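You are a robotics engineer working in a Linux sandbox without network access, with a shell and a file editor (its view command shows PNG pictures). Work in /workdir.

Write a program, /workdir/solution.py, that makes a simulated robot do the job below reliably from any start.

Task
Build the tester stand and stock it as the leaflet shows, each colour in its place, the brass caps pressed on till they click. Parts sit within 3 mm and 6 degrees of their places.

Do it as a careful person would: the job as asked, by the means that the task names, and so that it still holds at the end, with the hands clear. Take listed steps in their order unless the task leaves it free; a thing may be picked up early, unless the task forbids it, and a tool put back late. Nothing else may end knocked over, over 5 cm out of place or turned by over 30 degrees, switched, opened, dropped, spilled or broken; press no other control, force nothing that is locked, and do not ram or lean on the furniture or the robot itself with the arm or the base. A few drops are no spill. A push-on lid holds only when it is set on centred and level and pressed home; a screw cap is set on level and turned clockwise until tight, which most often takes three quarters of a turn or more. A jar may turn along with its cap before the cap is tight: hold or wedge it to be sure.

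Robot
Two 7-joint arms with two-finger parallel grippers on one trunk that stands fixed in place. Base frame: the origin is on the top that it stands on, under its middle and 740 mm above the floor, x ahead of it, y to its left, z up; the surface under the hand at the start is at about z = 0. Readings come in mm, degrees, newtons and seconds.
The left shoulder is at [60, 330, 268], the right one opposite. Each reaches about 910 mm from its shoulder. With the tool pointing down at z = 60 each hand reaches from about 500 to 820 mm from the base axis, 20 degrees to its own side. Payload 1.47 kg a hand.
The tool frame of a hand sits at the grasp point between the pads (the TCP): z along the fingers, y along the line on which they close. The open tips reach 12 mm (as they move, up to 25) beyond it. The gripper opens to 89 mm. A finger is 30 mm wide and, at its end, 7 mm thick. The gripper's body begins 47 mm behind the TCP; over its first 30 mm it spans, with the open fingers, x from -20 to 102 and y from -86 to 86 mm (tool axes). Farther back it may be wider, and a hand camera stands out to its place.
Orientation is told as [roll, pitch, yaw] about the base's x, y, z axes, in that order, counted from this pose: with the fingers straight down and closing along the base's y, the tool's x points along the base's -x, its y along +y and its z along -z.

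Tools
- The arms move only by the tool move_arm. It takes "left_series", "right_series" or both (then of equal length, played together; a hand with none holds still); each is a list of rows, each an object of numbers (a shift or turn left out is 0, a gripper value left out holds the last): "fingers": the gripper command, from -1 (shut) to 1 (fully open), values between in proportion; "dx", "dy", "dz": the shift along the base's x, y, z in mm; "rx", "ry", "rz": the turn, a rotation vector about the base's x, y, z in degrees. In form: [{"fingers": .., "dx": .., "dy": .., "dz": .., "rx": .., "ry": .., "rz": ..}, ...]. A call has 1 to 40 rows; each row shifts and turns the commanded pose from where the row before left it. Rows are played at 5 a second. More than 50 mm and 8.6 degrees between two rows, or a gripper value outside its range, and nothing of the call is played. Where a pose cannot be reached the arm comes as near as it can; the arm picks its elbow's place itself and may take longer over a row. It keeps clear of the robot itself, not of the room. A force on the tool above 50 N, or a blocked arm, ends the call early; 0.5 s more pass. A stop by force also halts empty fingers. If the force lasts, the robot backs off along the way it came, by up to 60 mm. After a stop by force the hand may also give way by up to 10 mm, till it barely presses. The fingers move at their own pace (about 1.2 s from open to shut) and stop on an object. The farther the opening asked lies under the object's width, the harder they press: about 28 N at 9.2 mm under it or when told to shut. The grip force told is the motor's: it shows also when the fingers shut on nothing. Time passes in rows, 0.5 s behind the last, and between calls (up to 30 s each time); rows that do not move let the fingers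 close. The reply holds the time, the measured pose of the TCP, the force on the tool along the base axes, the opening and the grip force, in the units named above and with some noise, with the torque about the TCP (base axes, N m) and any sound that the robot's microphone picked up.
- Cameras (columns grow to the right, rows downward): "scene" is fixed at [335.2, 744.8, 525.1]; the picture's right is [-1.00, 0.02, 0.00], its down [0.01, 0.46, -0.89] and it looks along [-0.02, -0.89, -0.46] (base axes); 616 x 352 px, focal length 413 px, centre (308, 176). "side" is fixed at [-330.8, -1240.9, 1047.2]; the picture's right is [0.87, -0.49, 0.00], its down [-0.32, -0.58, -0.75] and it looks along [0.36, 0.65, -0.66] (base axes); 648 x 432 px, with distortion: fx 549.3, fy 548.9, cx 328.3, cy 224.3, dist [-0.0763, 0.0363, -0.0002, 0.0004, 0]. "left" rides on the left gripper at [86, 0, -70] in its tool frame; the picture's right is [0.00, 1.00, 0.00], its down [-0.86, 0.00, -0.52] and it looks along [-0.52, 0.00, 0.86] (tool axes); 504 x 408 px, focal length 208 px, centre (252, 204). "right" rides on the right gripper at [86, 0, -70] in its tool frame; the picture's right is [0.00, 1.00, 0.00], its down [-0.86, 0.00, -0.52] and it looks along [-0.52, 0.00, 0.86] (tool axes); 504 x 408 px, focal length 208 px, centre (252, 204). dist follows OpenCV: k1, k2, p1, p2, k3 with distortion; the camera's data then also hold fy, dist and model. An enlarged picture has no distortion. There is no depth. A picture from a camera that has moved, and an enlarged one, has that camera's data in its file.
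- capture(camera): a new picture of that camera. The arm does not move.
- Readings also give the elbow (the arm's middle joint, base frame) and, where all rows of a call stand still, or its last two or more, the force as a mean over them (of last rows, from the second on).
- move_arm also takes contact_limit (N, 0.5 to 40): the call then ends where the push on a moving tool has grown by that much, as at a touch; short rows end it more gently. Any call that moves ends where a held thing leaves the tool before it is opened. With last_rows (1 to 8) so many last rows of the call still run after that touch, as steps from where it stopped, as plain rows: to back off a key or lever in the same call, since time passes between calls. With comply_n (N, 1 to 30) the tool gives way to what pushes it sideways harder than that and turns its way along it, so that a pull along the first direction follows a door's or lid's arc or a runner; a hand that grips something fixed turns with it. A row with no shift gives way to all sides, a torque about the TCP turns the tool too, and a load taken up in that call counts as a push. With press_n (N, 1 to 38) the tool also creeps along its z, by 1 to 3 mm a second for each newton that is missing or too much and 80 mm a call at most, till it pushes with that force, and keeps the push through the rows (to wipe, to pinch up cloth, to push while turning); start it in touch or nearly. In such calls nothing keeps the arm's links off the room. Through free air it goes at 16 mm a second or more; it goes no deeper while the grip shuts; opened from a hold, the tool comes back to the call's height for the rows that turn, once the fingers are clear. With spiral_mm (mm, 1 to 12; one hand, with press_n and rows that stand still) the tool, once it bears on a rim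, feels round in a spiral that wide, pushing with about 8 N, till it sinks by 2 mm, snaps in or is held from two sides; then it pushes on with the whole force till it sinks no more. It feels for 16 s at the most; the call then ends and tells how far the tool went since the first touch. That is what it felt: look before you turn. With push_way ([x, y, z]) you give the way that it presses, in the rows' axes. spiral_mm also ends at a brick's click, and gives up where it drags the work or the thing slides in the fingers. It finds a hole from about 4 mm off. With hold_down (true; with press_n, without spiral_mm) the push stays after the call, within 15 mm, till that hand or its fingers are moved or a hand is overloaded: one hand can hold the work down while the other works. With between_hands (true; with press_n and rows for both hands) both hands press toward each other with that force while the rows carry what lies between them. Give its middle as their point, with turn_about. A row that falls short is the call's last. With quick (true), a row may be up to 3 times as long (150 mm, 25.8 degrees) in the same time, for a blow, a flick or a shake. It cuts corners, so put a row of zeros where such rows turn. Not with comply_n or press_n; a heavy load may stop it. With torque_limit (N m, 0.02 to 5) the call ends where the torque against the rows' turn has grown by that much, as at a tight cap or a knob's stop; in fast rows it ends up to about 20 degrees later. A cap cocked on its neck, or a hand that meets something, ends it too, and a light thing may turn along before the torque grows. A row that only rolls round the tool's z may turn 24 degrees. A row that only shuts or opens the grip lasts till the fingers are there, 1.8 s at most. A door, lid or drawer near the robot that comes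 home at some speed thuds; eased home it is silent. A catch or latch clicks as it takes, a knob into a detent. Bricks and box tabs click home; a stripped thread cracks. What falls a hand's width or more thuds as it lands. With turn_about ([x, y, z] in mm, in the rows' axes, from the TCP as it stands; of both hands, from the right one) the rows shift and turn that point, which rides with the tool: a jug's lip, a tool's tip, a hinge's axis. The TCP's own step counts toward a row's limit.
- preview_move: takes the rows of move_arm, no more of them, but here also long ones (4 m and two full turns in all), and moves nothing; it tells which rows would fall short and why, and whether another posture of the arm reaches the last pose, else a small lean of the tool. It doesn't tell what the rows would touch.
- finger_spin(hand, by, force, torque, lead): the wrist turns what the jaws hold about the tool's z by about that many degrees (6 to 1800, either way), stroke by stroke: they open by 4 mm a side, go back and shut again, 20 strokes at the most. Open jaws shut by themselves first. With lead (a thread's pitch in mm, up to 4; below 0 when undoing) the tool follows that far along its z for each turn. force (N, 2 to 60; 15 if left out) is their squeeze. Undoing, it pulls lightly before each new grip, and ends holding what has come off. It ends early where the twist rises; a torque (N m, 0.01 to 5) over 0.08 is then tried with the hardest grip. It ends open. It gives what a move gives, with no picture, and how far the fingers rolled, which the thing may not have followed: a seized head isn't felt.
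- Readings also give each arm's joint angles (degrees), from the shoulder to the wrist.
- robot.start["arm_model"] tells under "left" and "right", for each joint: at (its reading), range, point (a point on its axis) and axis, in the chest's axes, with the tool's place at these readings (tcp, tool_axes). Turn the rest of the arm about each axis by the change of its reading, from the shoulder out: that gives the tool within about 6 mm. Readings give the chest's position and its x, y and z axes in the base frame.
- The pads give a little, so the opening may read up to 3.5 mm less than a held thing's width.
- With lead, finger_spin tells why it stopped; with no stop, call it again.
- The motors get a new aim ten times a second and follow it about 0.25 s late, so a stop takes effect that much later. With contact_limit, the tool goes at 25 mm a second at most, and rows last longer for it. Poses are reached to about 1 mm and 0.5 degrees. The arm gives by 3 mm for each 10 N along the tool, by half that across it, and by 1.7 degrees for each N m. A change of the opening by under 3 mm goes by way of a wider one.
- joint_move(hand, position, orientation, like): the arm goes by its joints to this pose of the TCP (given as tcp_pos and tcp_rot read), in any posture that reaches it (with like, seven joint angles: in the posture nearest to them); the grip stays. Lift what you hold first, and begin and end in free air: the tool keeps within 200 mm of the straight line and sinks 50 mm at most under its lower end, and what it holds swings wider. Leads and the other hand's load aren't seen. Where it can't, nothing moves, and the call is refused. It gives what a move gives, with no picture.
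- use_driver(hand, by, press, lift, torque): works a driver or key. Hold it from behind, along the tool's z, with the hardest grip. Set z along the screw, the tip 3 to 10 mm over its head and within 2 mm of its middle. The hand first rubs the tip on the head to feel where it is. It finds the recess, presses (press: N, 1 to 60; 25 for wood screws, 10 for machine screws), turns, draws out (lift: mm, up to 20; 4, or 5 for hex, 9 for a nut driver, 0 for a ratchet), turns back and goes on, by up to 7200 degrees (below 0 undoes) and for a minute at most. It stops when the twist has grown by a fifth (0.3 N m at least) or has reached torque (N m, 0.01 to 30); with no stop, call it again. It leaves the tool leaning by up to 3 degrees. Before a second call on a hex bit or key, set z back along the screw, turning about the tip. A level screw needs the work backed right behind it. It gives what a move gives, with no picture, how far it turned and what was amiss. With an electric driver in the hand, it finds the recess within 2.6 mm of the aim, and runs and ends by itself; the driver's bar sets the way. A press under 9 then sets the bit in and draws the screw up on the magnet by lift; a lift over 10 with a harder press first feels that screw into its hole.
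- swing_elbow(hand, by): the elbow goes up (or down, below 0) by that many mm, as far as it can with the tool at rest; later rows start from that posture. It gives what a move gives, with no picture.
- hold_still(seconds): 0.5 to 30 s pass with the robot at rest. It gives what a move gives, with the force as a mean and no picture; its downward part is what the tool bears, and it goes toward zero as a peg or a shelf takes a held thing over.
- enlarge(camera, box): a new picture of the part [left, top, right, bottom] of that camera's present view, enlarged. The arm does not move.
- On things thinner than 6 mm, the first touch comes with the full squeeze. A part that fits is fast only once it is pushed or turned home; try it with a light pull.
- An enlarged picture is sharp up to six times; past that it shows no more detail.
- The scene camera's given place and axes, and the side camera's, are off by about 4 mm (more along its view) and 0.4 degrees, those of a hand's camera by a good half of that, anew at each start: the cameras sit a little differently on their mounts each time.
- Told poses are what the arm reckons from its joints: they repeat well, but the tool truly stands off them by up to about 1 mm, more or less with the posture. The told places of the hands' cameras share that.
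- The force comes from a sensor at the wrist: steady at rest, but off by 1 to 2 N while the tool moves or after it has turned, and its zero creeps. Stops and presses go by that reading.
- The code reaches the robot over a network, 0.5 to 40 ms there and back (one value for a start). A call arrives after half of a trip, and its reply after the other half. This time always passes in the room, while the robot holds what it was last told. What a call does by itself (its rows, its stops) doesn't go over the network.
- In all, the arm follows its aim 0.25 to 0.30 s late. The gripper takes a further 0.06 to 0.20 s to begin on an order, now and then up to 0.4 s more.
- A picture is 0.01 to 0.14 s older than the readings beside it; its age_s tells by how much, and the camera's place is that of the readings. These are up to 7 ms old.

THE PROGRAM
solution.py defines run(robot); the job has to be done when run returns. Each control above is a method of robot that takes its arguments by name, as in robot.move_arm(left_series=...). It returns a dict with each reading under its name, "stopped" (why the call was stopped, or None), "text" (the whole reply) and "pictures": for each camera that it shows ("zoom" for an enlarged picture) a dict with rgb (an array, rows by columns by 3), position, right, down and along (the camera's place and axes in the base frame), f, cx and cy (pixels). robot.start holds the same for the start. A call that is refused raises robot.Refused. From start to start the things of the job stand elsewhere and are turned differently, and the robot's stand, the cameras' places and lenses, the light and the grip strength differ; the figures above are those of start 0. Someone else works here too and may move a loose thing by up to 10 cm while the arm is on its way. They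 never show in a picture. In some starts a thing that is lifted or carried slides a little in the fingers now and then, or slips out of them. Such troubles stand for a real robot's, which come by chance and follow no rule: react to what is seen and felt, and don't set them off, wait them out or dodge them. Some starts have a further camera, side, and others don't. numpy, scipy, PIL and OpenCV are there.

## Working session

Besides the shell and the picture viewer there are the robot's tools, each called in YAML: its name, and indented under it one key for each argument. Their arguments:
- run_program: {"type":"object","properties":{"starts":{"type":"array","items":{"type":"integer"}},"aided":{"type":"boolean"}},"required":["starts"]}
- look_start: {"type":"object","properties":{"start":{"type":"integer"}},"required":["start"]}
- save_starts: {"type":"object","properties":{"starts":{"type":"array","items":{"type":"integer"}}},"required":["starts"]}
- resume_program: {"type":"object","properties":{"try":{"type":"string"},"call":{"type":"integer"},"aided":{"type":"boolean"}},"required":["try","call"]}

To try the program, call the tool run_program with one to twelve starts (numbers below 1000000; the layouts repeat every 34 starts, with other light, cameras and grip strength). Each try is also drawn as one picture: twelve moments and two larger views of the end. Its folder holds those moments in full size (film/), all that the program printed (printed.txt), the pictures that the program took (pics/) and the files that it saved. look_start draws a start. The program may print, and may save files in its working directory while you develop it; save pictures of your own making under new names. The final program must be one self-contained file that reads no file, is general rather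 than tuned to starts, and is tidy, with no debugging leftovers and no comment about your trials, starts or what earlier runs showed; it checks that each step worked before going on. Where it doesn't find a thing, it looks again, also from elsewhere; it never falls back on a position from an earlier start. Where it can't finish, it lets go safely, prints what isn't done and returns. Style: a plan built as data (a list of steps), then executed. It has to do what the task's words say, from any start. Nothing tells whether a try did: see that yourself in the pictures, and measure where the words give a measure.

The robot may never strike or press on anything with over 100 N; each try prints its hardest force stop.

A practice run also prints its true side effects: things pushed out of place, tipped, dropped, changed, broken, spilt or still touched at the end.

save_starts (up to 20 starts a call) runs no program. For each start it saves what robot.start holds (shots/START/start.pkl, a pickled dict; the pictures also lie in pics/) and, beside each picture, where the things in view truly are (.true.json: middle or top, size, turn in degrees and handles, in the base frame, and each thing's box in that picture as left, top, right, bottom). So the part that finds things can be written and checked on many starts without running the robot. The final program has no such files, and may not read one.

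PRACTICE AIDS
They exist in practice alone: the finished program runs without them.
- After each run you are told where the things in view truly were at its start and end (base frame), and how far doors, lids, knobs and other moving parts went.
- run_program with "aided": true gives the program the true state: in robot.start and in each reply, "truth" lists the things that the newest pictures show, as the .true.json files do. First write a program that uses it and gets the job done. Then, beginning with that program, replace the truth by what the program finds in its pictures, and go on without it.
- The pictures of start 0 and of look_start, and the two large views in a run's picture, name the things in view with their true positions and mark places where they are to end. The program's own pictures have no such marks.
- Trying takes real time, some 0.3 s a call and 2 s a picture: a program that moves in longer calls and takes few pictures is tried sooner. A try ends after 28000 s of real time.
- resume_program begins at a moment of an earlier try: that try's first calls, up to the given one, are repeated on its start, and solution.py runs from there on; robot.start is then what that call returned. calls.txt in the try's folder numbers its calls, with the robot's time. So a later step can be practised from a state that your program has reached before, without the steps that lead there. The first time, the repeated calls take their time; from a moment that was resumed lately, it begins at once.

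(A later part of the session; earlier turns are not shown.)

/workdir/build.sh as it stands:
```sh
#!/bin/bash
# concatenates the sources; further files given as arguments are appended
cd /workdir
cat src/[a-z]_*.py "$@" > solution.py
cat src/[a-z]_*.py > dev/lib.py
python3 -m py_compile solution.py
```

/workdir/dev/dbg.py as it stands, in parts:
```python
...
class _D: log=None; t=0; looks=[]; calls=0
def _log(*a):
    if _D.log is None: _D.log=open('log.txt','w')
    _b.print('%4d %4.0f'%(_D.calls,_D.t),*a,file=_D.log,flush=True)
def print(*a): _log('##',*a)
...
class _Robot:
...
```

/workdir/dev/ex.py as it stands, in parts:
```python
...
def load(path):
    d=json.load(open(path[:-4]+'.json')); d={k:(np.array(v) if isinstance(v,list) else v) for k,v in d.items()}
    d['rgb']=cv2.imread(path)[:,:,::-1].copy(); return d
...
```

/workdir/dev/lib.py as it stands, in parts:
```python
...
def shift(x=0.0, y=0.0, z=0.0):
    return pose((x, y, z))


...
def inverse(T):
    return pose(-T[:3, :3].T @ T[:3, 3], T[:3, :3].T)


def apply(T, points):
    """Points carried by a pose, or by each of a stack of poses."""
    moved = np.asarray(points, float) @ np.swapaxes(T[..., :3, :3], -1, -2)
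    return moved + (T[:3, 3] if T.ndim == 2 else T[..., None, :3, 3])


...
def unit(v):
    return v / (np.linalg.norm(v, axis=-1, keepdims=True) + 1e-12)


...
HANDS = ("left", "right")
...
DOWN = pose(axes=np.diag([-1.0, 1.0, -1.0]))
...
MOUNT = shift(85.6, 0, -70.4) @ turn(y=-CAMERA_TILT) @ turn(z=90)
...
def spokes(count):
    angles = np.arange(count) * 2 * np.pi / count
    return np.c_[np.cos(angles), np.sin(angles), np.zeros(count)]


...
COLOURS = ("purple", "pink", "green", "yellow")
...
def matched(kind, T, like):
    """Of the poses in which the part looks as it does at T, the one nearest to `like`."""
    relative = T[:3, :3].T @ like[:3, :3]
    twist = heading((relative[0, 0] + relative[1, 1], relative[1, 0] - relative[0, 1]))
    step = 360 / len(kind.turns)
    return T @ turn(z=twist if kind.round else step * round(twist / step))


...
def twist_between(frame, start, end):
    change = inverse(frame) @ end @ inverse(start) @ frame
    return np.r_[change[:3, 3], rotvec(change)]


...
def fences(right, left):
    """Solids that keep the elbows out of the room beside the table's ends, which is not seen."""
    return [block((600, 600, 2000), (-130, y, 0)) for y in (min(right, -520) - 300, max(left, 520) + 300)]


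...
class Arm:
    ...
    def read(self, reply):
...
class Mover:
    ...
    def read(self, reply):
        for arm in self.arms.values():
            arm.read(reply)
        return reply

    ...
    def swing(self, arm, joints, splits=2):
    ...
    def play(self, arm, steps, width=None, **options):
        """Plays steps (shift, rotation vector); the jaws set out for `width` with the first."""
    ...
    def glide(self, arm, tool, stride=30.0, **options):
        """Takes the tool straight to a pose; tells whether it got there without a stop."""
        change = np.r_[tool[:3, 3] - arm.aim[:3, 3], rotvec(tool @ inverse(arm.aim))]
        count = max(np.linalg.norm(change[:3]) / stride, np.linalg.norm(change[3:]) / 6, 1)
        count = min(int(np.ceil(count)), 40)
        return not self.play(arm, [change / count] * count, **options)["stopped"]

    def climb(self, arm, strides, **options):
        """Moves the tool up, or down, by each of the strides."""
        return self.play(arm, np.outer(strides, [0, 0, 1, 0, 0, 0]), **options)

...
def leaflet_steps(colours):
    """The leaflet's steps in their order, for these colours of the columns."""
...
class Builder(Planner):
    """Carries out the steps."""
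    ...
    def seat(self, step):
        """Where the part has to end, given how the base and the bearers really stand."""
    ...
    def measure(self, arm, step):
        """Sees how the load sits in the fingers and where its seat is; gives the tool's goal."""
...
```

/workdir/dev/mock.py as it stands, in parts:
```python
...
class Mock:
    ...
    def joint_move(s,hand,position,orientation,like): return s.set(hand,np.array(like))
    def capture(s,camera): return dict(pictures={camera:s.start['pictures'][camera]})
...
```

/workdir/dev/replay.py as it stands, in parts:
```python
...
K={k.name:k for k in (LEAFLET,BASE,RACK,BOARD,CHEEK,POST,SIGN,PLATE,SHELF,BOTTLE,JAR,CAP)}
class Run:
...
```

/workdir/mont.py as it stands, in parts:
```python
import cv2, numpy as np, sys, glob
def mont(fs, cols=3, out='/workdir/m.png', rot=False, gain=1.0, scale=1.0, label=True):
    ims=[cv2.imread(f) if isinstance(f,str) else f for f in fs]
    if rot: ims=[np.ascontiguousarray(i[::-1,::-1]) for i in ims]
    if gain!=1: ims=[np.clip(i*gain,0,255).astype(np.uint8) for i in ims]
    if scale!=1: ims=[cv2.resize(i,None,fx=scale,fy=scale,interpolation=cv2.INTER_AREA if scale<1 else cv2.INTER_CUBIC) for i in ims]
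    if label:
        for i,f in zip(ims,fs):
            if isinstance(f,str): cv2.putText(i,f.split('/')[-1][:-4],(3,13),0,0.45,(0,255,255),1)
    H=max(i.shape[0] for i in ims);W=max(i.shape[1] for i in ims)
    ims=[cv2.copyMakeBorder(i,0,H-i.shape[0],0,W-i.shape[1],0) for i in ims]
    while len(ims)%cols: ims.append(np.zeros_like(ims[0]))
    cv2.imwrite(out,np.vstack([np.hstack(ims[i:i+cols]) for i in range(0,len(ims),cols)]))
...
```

resume_program:
  try: "016_start14"
  call: 85

```text
start 14: the program ran to its end; ended at 257 s after 56 calls; force stops 0; side effects: tester cheek0 is still touched; picture: runs/018_start14/film.png
truly, at the start (base frame, mm): tester stand base middle [265.0, -124.0, 13.0], turned -92.0 degrees; shelf cheek middle [240.0, -395.0, 49.0], turned -90.0 degrees; forked post middle [460.0, -395.0, 120.0], turned -90.0 degrees; shelf cheek middle [325.0, -395.0, 49.0], turned -90.0 degrees; forked post middle [460.0, -340.0, 120.0], turned -90.0 degrees; bottle shelf middle [406.0, -556.0, 17.0], turned 172.0 degrees; header sign middle [345.0, -450.0, 35.0], turned 0.0 degrees; purple serum tester middle [362.0, 354.0, 48.0], turned -124.0 degrees; purple cream tester middle [412.0, 175.0, 29.0], turned -117.0 degrees; purple name plate middle [335.0, -337.0, 26.0], turned -90.0 degrees; pink serum tester middle [353.0, 252.0, 57.0], turned -122.0 degrees; pink cream tester middle [333.0, 127.0, 29.0], turned -97.0 degrees; pink name plate middle [225.0, -337.0, 26.0], turned -90.0 degrees; green serum tester middle [119.0, 209.0, 48.0], turned -31.0 degrees; green cream tester middle [249.0, 367.0, 20.0], turned -136.0 degrees; green name plate middle [390.0, -337.0, 26.0], turned -90.0 degrees
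truly, at the end (base frame, mm): tester stand base middle [265.0, -124.0, 13.0], turned -92.0 degrees; shelf cheek middle [285.0, -257.0, 88.0], turned -92.0 degrees; forked post middle [460.0, -395.0, 120.0], turned -90.0 degrees; shelf cheek middle [298.0, 45.0, 26.0], turned 88.0 degrees; forked post middle [460.0, -340.0, 120.0], turned -90.0 degrees; bottle shelf middle [406.0, -556.0, 17.0], turned 172.0 degrees; header sign middle [345.0, -450.0, 35.0], turned 0.0 degrees; purple serum tester middle [362.0, 354.0, 48.0], turned -124.0 degrees; purple cream tester middle [412.0, 175.0, 29.0], turned -117.0 degrees; purple name plate middle [335.0, -337.0, 26.0], turned -90.0 degrees; pink serum tester middle [353.0, 252.0, 57.0], turned -122.0 degrees; pink cream tester middle [333.0, 127.0, 29.0], turned -97.0 degrees; pink name plate middle [225.0, -337.0, 26.0], turned -90.0 degrees; green serum tester middle [119.0, 209.0, 48.0], turned -31.0 degrees; green cream tester middle [249.0, 367.0, 20.0], turned -136.0 degrees; green name plate middle [390.0, -337.0, 26.0], turned -90.0 degrees
] 198.5 [ 0.1  0.3 -0.3] [-0.2, 15.8, 87.9] [-1.9, 1.0, 8.6] 
    up4 199.2 [ 0.   0.4 -0.2] [-0.3, 15.9, 88.0] [0.3, -2.5, 3.5] 
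limit12 [ 0.3 -1.1 19.9] 205.5 [ 0.1 -1.3 13.8] [-0.3, 15.4, 88.0] [-0.5, 0.6, -0.4] stopped in row 11 (left hand): the force on the tool changed by as much as was asked; the commanded pose now l
    up4 206.3 [ 0.3 -1.6 18.8] [-0.4, 15.5, 88.0] [0.0, 0.2, -0.4] 
limit12+comply3 [-0.3 -0.6 19.8] 213.0 [ 0.1 -1.3  0. ] [-0.3, 15.5, 88.0] [-0.1, 0.3, 0.7] stopped in row 20 (left hand): the force on the tool changed by as much as was asked; the commanded pose now l
    up4 213.8 [ 0.  -1.2  3.9] [-0.4, 15.5, 88.0] [-0.4, 0.1, -0.9] 
limit12 [ 1.8  0.2 20.1] 218.4 [ 2.5 -0.6 15.3] [-0.4, 15.7, 88.0] [-0.2, 0.8, 1.6] stopped in row 11 (left hand): the force on the tool changed by as much as was asked; the commanded pose now l
    up4 219.3 [ 1.4 -0.6 19.6] [-0.1, 15.2, 88.1] [-0.3, -0.1, -0.4] 
limit12+comply3 [ 1.3  0.7 19.4] 223.9 [ 1.6 -2.  14.8] [-0.9, 16.0, 87.8] [-0.4, 0.3, 0.8] stopped in row 11 (left hand): the force on the tool changed by as much as was asked; the commanded pose now l
    up4 224.7 [ 1.8 -1.6 18.9] [-0.9, 16.0, 87.9] [0.0, 0.2, 0.0] 
limit12 [-1.5 -0.3 20.3] 229.6 [-1.3 -1.3 14.5] [-0.5, 15.9, 88.0] [0.2, -0.2, 1.0] stopped in row 12 (left hand): the force on the tool changed by as much as was asked; the commanded pose now l
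    up4 230.4 [-1.3  0.2 17.6] [-0.2, 15.2, 88.1] [-0.1, 0.2, -0.5] 
limit12+comply3 [-1.  -0.5 20.2] 235.2 [-1.1 -2.3 13.7] [-0.2, 15.7, 88.1] [-0.1, -0.4, 1.2] stopped in row 12 (left hand): the force on the tool changed by as much as was asked; the commanded pose now l
    up4 235.9 [-1.1 -2.1 17.6] [-0.2, 15.7, 88.1] [0.0, -0.4, -0.4] 
press {'press_n': 12} 240.4 [ 0.3 -3.1 13.1] [-0.2, 16.1, 87.9] [-1.7, 0.4, 11.4] 
   hold 241.5 [ 0.3 -3.3 13.1] [-0.2, 16.1, 87.9] [-1.7, 0.2, 11.1] 
    up10 242.2 [ 0.2  0.1 13.7] [-0.3, 15.7, 87.9] [-0.3, -0.6, 0.3] 
press {'press_n': 12, 'comply_n': 3} 246.8 [ 0.6 -3.1 13. ] [-0.2, 16.0, 87.8] [-1.7, 0.7, 11.3] 
   hold 247.8 [ 0.6 -3.3 12.9] [-0.2, 16.1, 87.8] [-1.3, 0.3, 11.0] 
   joint 248.6 [ 0.5 -3.3 13.1] [-0.2, 16.1, 87.8] [0.1, 0.0, 1.2] 
    up10 249.3 [ 1.3 -3.3 22.4] [-0.2, 16.1, 87.8] [-0.1, -0.1, -0.3] 
press {'press_n': 6, 'comply_n': 3} 253.9 [ 0.5 -2.  13.2] [-0.4, 16.0, 87.8] [0.1, -0.3, 4.9] 
   hold 254.9 [ 0.5 -1.9 13.2] [-0.4, 16.1, 87.8] [-0.4, -1.3, 4.7] 
    up10 255.7 [-0.5 -0.1 18.4] [-0.4, 15.6, 87.8] [0.0, 0.1, -0.5]
```

```bash
cd /workdir && head -8 runs/018_start14/printed.txt | cut -c1-150; cat > dev/res.py <<'EOF'

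# ---- development: carry on from a logged look
def resumed(robot, run, n):
    import glob, types
    L={l['n']:l for l in _pickle.load(open(glob.glob(f'/workdir/runs/{run}')[0]+'/looks.pkl','rb'))}
    start=dict(robot.start); start['pictures']={h:robot.capture(camera=h)['pictures'][h] for h in HANDS}
    robot.start=start
    b=Builder(robot); l=L[n]
    for t,(k,c,T,h) in zip(b.things,l['things']): t.pose=T; t.holder=b.base if h else None
    for m in sorted(L):
        if m<=n: a=b.arms[L[m]['hand']]; a.mount,a.cast=L[m]['mount'],L[m]['cast']
    a=b.arms[l['hand']]
    if l['load'] is not None: a.load=b.things[l['load']]; a.hold=inverse(l['tool'])@a.load.pose; a.load.pose=a.tool@a.hold
    b.keep_out=fences(-760,520)
    return b,a
EOF
cat > dev/exp2.py <<'EOF'

def run(robot):
    try: exp(_Robot(robot))
    except Exception: _log(_tb.format_exc()); _b.print(_tb.format_exc()[-600:])
    _pickle.dump(_D.looks,open('looks.pkl','wb'))
def exp(robot):
    b,arm=resumed(robot,'016_start14',85)
    step=leaflet_steps(COLOURS)[1]; thing=arm.load
    def where(): return twist_between(b.seat(step),matched(step.kind,b.seat(step),thing.pose),thing.pose)
    def sync(): b.swing(arm,arm.joints)
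    for force,o in ((3,{}),(4,dict(comply_n=3))):
      for off in ((0,1.3),(0,-1.3),(1.3,0),(-1.5,1.5),(0,2.5),(2.3,-1)):
        tool=b.measure(arm,step)
        b.glide(arm,b.seat(step)@shift(*off,19)@inverse(b.seat(step))@tool)
        a=where(); t=_D.t
        r=b.climb(arm,-np.array([0.8]*10+[2.0]*5+[0.8]*5),contact_limit=3)
        print('EXP',force,o,off,'from',a,'to',where(),bool(r['stopped']))
        for radius in (1,1.7,2.5,3.3):
            if where()[2]<12: break
            ring=np.vstack([[0,0,0],radius*spokes(8),radius*spokes(8)[:1],[0,0,0]])
            rows=np.c_[np.diff(ring,axis=0),np.zeros((10,3))]
            b.play(arm,rows,press_n=force,push_way=[0,0,-1],**o)
            print('EXP    r',radius,where(),arm.force)
        if 1<where()[2]<12:
            b.play(arm,np.zeros((6,6)),press_n=8,comply_n=2,push_way=[0,0,-1]); print('EXP    press',where(),arm.force)
        att=Rotation.from_matrix((arm.tool@DOWN)[:3,:3]).as_euler('xyz',degrees=True)
        b.read(robot.joint_move(hand=arm.hand,position=arm.tool[:3,3].tolist(),orientation=att.tolist(),like=arm.joints.tolist())); arm.aim=arm.tool
        print('EXP    synced',where(),arm.force,'%.0fs'%(_D.t-t))
        h=arm.hold; b.climb(arm,[3,6,10,15,20]); b.measure(arm,step)
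        print('EXP    slip',twist_between(shift(z=12),h,arm.hold))
EOF
./build.sh dev/dbg.py dev/res.py dev/exp2.py
```

```text
limit12 [ 0.6 -0.6 20.9] 176.6 [ 0.1 -0.6 13.8] [-0.3, 15.4, 88.0] [-0.2, -0.1, -0.1] stopped in row 11 (left hand): the force on the tool changed by 
    up4 177.3 [ 0.4  0.3 17.8] [-0.4, 15.5, 88.0] [-0.1, -0.2, -0.3] 
limit12+comply3 [ 0.2 -0.1 20.1] 183.9 [ 0.2 -0.7 -0.1] [-0.2, 15.7, 87.9] [-2.4, 3.7, 9.2] 
    up4 184.7 [ 0.2 -0.7  0. ] [-0.3, 15.7, 87.9] [-0.9, -0.1, 3.4] 
limit12 [ 0.3  1.3 20. ] 191.2 [ 0.1 -0.2 -0.2] [-0.3, 15.9, 88.0] [-0.9, 0.4, 7.6] 
    up4 191.9 [ 0.  -0.1 -0.1] [-0.3, 15.9, 88.0] [0.3, -2.1, 2.9] 
limit12+comply3 [ 0.1  1.2 19.9] 198.5 [ 0.1  0.3 -0.3] [-0.2, 15.8, 87.9] [-1.9, 1.0, 8.6] 
    up4 199.2 [ 0.   0.4 -0.2] [-0.3, 15.9, 88.0] [0.3, -2.5, 3.5] 
```

resume_program:
  try: "016_start14"
  call: 85

```text
start 14: the program ran to its end; ended at 331 s after 133 calls; force stops 0; side effects: tester cheek0 is still touched; picture: runs/019_start14/film.png
truly, at the start (base frame, mm): tester stand base middle [265.0, -124.0, 13.0], turned -92.0 degrees; shelf cheek middle [240.0, -395.0, 49.0], turned -90.0 degrees; forked post middle [460.0, -395.0, 120.0], turned -90.0 degrees; shelf cheek middle [325.0, -395.0, 49.0], turned -90.0 degrees; forked post middle [460.0, -340.0, 120.0], turned -90.0 degrees; bottle shelf middle [406.0, -556.0, 17.0], turned 172.0 degrees; header sign middle [345.0, -450.0, 35.0], turned 0.0 degrees; purple serum tester middle [362.0, 354.0, 48.0], turned -124.0 degrees; purple cream tester middle [412.0, 175.0, 29.0], turned -117.0 degrees; purple name plate middle [335.0, -337.0, 26.0], turned -90.0 degrees; pink serum tester middle [353.0, 252.0,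 57.0], turned -122.0 degrees; pink cream tester middle [333.0, 127.0, 29.0], turned -97.0 degrees; pink name plate middle [225.0, -337.0, 26.0], turned -90.0 degrees; green serum tester middle [119.0, 209.0, 48.0], turned -31.0 degrees; green cream tester middle [249.0, 367.0, 20.0], turned -136.0 degrees; green name plate middle [390.0, -337.0, 26.0], turned -90.0 degrees
truly, at the end (base frame, mm): tester stand base middle [265.0, -124.0, 13.0], turned -92.0 degrees; shelf cheek middle [286.0, -258.0, 104.0], turned -92.0 degrees; forked post middle [460.0, -395.0, 120.0], turned -90.0 degrees; shelf cheek middle [298.0, 46.0, 26.0], turned 88.0 degrees; forked post middle [460.0, -340.0, 120.0], turned -90.0 degrees; bottle shelf middle [406.0, -556.0, 17.0], turned 172.0 degrees; header sign middle [345.0, -450.0, 35.0], turned 0.0 degrees; purple serum tester middle [362.0, 354.0, 48.0], turned -124.0 degrees; purple cream tester middle [412.0, 175.0, 29.0], turned -117.0 degrees; purple name plate middle [335.0, -337.0, 26.0], turned -90.0 degrees; pink serum tester middle [353.0, 252.0, 57.0], turned -122.0 degrees; pink cream tester middle [333.0, 127.0, 29.0], turned -97.0 degrees; pink name plate middle [225.0, -337.0, 26.0], turned -90.0 degrees; green serum tester middle [119.0, 209.0, 48.0], turned -31.0 degrees; green cream tester middle [249.0, 367.0, 20.0], turned -136.0 degrees; green name plate middle [390.0, -337.0, 26.0], turned -90.0 degrees
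```

```bash
cd /workdir && grep -E "EXP|REFUSED|Error" runs/019*/log.txt | cut -c1-170
```

```text
   6  177 ## EXP 3 {} (0, 1.3) from [ 0.7  1.7 19.   0.1 -0.3  0.3] to [ 0.6  0.3 12.6  0.  -0.3  0.3] True
   7  179 ## EXP    r 1 [ 0.8  0.6  4.  -0.1 -0.3  0.2] [-1.2 -2.2  1.1]
   8  181 ## EXP    press [ 1.1  0.5 -0.6  0.2 -0.1  0.3] [-1.6  1.9  8.5]
   9  182 ## EXP    synced [ 1.1  0.6 -0.5  0.1 -0.   0.3] [-0.7 -0.4  1.1] 8s
  12  183 ## EXP    slip [ 0.5 -0.   0.   0.   0.6  0.1]
  16  188 ## EXP 3 {} (0, -1.3) from [ 0.1 -1.7 19.5  0.1 -0.2  0. ] to [ 0.4 -1.4 14.4  0.1 -0.3  0.1] True
  17  190 ## EXP    r 1 [ 0.3 -1.3  1.9  0.1 -0.2  0. ] [ 0.1  1.2 -0.7]
  18  192 ## EXP    press [ 0.4 -1.4  0.2 -0.2 -0.1  0.1] [0.7 0.9 5.6]
  19  193 ## EXP    synced [ 0.3 -1.3  0.3 -0.2 -0.1  0. ] [0.  0.4 0.4] 8s
  22  194 ## EXP    slip [ 0.1 -0.1  0.1  0.   0.2  0.2]
  26  198 ## EXP 3 {} (1.3, 0) from [ 1.1 -0.7 18.7 -0.2 -0.1  0.2] to [ 1.  -0.7 15.2 -0.2 -0.1  0.2] True
  27  201 ## EXP    r 1 [ 0.5 -0.9 12.4 -0.   0.2 -0. ] [-2.2 -2.1  0.6]
  28  203 ## EXP    r 1.7 [ 0.6 -0.9  5.3 -0.1  0.1  0. ] [-1.2 -2.3 -0.3]
  29  205 ## EXP    press [ 0.7 -1.3  0.3 -0.2 -0.1  0. ] [-2.2  1.4  7. ]
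  30  206 ## EXP    synced [ 0.6 -1.2  0.4 -0.2 -0.   0. ] [-1.3 -0.8  0.8] 10s
  33  207 ## EXP    slip [ 0.1 -0.1  0.   0.1  0.2  0. ]
  37  211 ## EXP 3 {} (-1.5, 1.5) from [-1.3  1.  19.1 -0.2 -0.2 -0. ] to [-1.6  1.2 15.7 -0.2 -0.2 -0. ] True
  38  213 ## EXP    r 1 [-0.4  0.2 15.6 -0.5 -0.3  0. ] [ 0.  -1.1  2.5]
  39  216 ## EXP    r 1.7 [-0.2 -0.5 15.2 -0.7 -0.4 -0.1] [ 1.5 -3.1  0.9]
  40  218 ## EXP    r 2.5 [ 0.5 -0.5 11.6 -0.7 -0.4 -0.2] [ 2.7 -4.1 -0.9]
  41  220 ## EXP    press [ 0.3 -0.7 -0.4  0.  -0.1 -0. ] [0.4 2.2 8. ]
  42  221 ## EXP    synced [ 0.4 -0.7 -0.3 -0.1 -0.2  0.1] [ 0.6 -0.2  0.9] 12s
  45  223 ## EXP    slip [-0.4  0.2 -0.3 -0.1 -0.2 -0.2]
  49  226 ## EXP 3 {} (0, 2.5) from [ 0.3  1.8 19.1  0.3  0.   0.2] to [ 0.   2.  15.8  0.3 -0.1  0.1] True
  50  229 ## EXP    r 1 [ 0.7  1.9 15.7 -0.1 -0.1 -0.2] [ 1.2 -0.6  2.3]
  51  232 ## EXP    r 1.7 [ 0.7  1.1 15.  -0.3 -0.2 -0.1] [ 0.9 -2.3  0.7]
  52  234 ## EXP    r 2.5 [ 0.7  0.9 10.1 -0.3 -0.1 -0.2] [ 0.1 -2.3  0.9]
  53  236 ## EXP    press [ 0.7  0.4 -0.2 -0.1  0.  -0.1] [-0.7  1.8  8. ]
  54  237 ## EXP    synced [ 0.8  0.5 -0.1  0.   0.  -0.1] [ 0.  -0.7  1.1] 12s
  57  238 ## EXP    slip [ 0.2  0.  -0.3  0.   0.4 -0.2]
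  61  242 ## EXP 3 {} (2.3, -1) from [ 2.2 -1.3 19.4 -0.3  0.   0.1] to [ 2.6 -1.2 16.8 -0.1 -0.1 -0. ] True
  62  244 ## EXP    r 1 [ 3.  -1.5 16.7 -0.1 -0.2  0. ] [-0.1  0.3  2.5]
  63  247 ## EXP    r 1.7 [ 3.5 -1.2 17.1 -0.2 -0.3  0. ] [ 0.4 -0.6  2. ]
  64  249 ## EXP    r 2.5 [ 0.9 -0.9 13.5  0.1  0.1 -0.2] [-2.1  1.3  0.9]
  65  252 ## EXP    r 3.3 [ 0.8 -0.9  8.3  0.1  0.1 -0.1] [-2.4  0.3 -0.9]
  66  254 ## EXP    press [ 0.9 -0.7  0.9 -0.1  0.  -0. ] [-3.7  4.5  8.4]
  67  255 ## EXP    synced [ 0.9 -0.7  1.  -0.1 -0.1 -0. ] [-1.3  0.   0.6] 15s
  70  256 ## EXP    slip [ 0.4 -0.1  0.3  0.   0.3  0.1]
  74  260 ## EXP 4 {'comply_n': 3} (0, 1.3) from [-0.3  1.  18.6 -0.2  0.2 -0.2] to [ 0.   0.9 15.7 -0.2  0.1 -0.3] True
  75  262 ## EXP    r 1 [ 0.6 -0.8 12.9 -0.6  0.  -0.3] [ 0.2 -2.6  0.1]
  76  265 ## EXP    r 1.7 [ 0.6 -1.   0.3 -0.4  0.2 -0.4] [-0.5 -1.5  0.1]
  77  266 ## EXP    synced [ 0.7 -1.1  0.  -0.6  0.2 -0.4] [-0.4 -0.9 -0.3] 8s
  80  267 ## EXP    slip [ 0.3 -0.1 -0.   0.2  0.4  0.1]
  84  273 ## EXP 4 {'comply_n': 3} (0, -1.3) from [ 0.2 -1.5 19.5  0.  -0.   0.1] to [ 0.4 -1.9  0.7  0.  -0.2  0.1] True
  85  274 ## EXP    synced [ 0.4 -1.9  0.7  0.  -0.2 -0. ] [0.8 0.2 0.6] 5s
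  88  276 ## EXP    slip [ 0.4 -0.1  0.   0.1  0.4  0.3]
  92  279 ## EXP 4 {'comply_n': 3} (1.3, 0) from [ 1.6 -0.1 19.2 -0.1 -0.3  0.1] to [ 1.9 -0.7 16.5 -0.1 -0.2  0.2] True
  93  282 ## EXP    r 1 [ 1.8 -2.6 15.2 -0.6 -0.1  0.1] [ 0.5 -3.3  1.5]
  94  284 ## EXP    r 1.7 [ 1.6 -2.5  7.8 -0.4  0.   0.1] [ 0.6 -3.2  1. ]
  95  286 ## EXP    press [ 1.7 -2.5  0.6 -0.3 -0.1 -0. ] [-2.   1.   6.8]
  96  287 ## EXP    synced [ 1.7 -2.5  0.7 -0.4 -0.1 -0.1] [-0.5 -0.4  1.5] 10s
  99  288 ## EXP    slip [ 0.1  0.  -0.1  0.   0.3  0. ]
 103  292 ## EXP 4 {'comply_n': 3} (-1.5, 1.5) from [-1.7  1.4 19.   0.1  0.2 -0.1] to [-1.3  1.2 16.4  0.   0.1 -0. ] True
 104  295 ## EXP    r 1 [-0.5  0.4 16.2 -0.2 -0.1  0. ] [ 0.3 -0.8  2.4]
 105  297 ## EXP    r 1.7 [-0.4  0.1 16.1 -0.1 -0.3  0. ] [ 0.1 -0.4  2.8]
 106  300 ## EXP    r 2.5 [ 0.   0.5 16.1 -0.2 -0.3  0. ] [ 0.4 -0.7  2.6]
 107  303 ## EXP    r 3.3 [ 1.   0.4 16.   0.  -0.4  0.3] [ 0.8 -1.1  3.5]
 108  303 ## EXP    synced [ 0.6  0.8 16.1  0.  -0.4  0.3] [-0.4  0.3  0.6] 13s
 111  305 ## EXP    slip [-1.1  0.3  0.1 -0.3 -1.1 -0.5]
 115  308 ## EXP 4 {'comply_n': 3} (0, 2.5) from [ 1.   2.5 18.8  0.3  0.1  0.1] to [ 0.9  2.2 15.5  0.3  0.   0.2] True
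 116  311 ## EXP    r 1 [ 0.9  0.3  8.1 -0.4 -0.4  0. ] [ 0.4 -3.1  0.5]
 117  313 ## EXP    press [ 0.9  0.2 -0.7 -0.3 -0.2  0.1] [-1.5  1.1  8.3]
 118  314 ## EXP    synced [ 1.1  0.4 -0.6 -0.3 -0.2  0.1] [ 0.  -0.8  0.8] 7s
 121  315 ## EXP    slip [ 0.1  0.  -0.1 -0.1 -0.1 -0.1]
 125  319 ## EXP 4 {'comply_n': 3} (2.3, -1) from [ 2.2 -1.7 19.1 -0.2  0.   0.1] to [ 2.1 -2.  15.9 -0.2  0.   0.1] True
 126  321 ## EXP    r 1 [ 3.  -2.8 15.9 -0.4 -0.1  0.2] [ 0.6 -1.   2.4]
 127  324 ## EXP    r 1.7 [ 2.8 -1.  15.9 -0.  -0.4  0.2] [ 0.6 -0.5  2.1]
 128  327 ## EXP    r 2.5 [ 0.9 -0.5  9.4  0.5  0.2 -0.1] [-2.   1.3  0.6]
 129  328 ## EXP    press [ 0.8 -0.4 -0.4  0.4  0.1 -0.1] [-2.2  2.9  4.8]
 130  329 ## EXP    synced [ 0.8 -0.4 -0.3  0.4  0.1 -0.1] [-0.9  0.   0.5] 12s
 133  331 ## EXP    slip [-0.1  0.  -0.  -0.  -0.2  0. ]
```

```bash
cd /workdir && cat > dev/crop.py <<'EOF'
from replay import *
# crop.py RUN kind colour|- maxn : the largest face-on crops of a kind from both sides
R=Run(sys.argv[1]); kind=sys.argv[2]; col=sys.argv[3]; hi=int(sys.argv[4])
best={1:[],-1:[]}
last=R.L[max(k for k in R.L if k<=60)]['things']
for n,l in R.L.items():
    if n>hi: break
    for i,(k,c,T,h) in enumerate(l['things']):
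        if k!=kind or (col!='-' and c!=col): continue
        T=last[i][2] if T is None else T
        cam=l['tool']@MOUNT@l['mount']; P=apply(inverse(cam)@T,K[k].corners)
        if P[:,2].min()<30: continue
        px=l['centre']+l['f']*P[:,:2]/P[:,2:]
        if px.min()<0 or px[:,0].max()>504 or px[:,1].max()>(408 if l['f']>300 else 270): continue
        e=apply(inverse(T),cam[:3,3])-K[k].middle
        best[1 if e[1]>0 else -1].append((abs(unit(e)[1])*(l['f']/np.linalg.norm(e))**2,n,px))
ims=[]
for s in best:
    for a,n,px in sorted(best[s],key=lambda x:-x[0])[:4]:
        im=cv2.imread(R.P[n]); c=px.mean(0); h=np.abs(px-c).max()*1.2
        M=np.array([[180/h,0,180-c[0]*180/h],[0,180/h,180-c[1]*180/h]])
        im=cv2.warpAffine(np.clip(im*1.5,0,255).astype(np.uint8),M,(360,360),flags=cv2.INTER_CUBIC); cv2.putText(im,f'{s} {n}',(3,13),0,.45,(0,255,255),1); ims.append(im)
mont(ims,4,sys.argv[5] if len(sys.argv)>5 else '/workdir/m.png')
EOF
cd dev && python3 crop.py 016_start13 "name plate" pink 600 /tmp/a.png && python3 crop.py 016_start13 "header sign" - 490 /tmp/b.png && python3 -c "
import cv2,numpy as np
cv2.imwrite('/workdir/m.png',np.vstack([cv2.imread('/tmp/a.png'),cv2.imread('/tmp/b.png')]))"
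```

```text
(no output)
```

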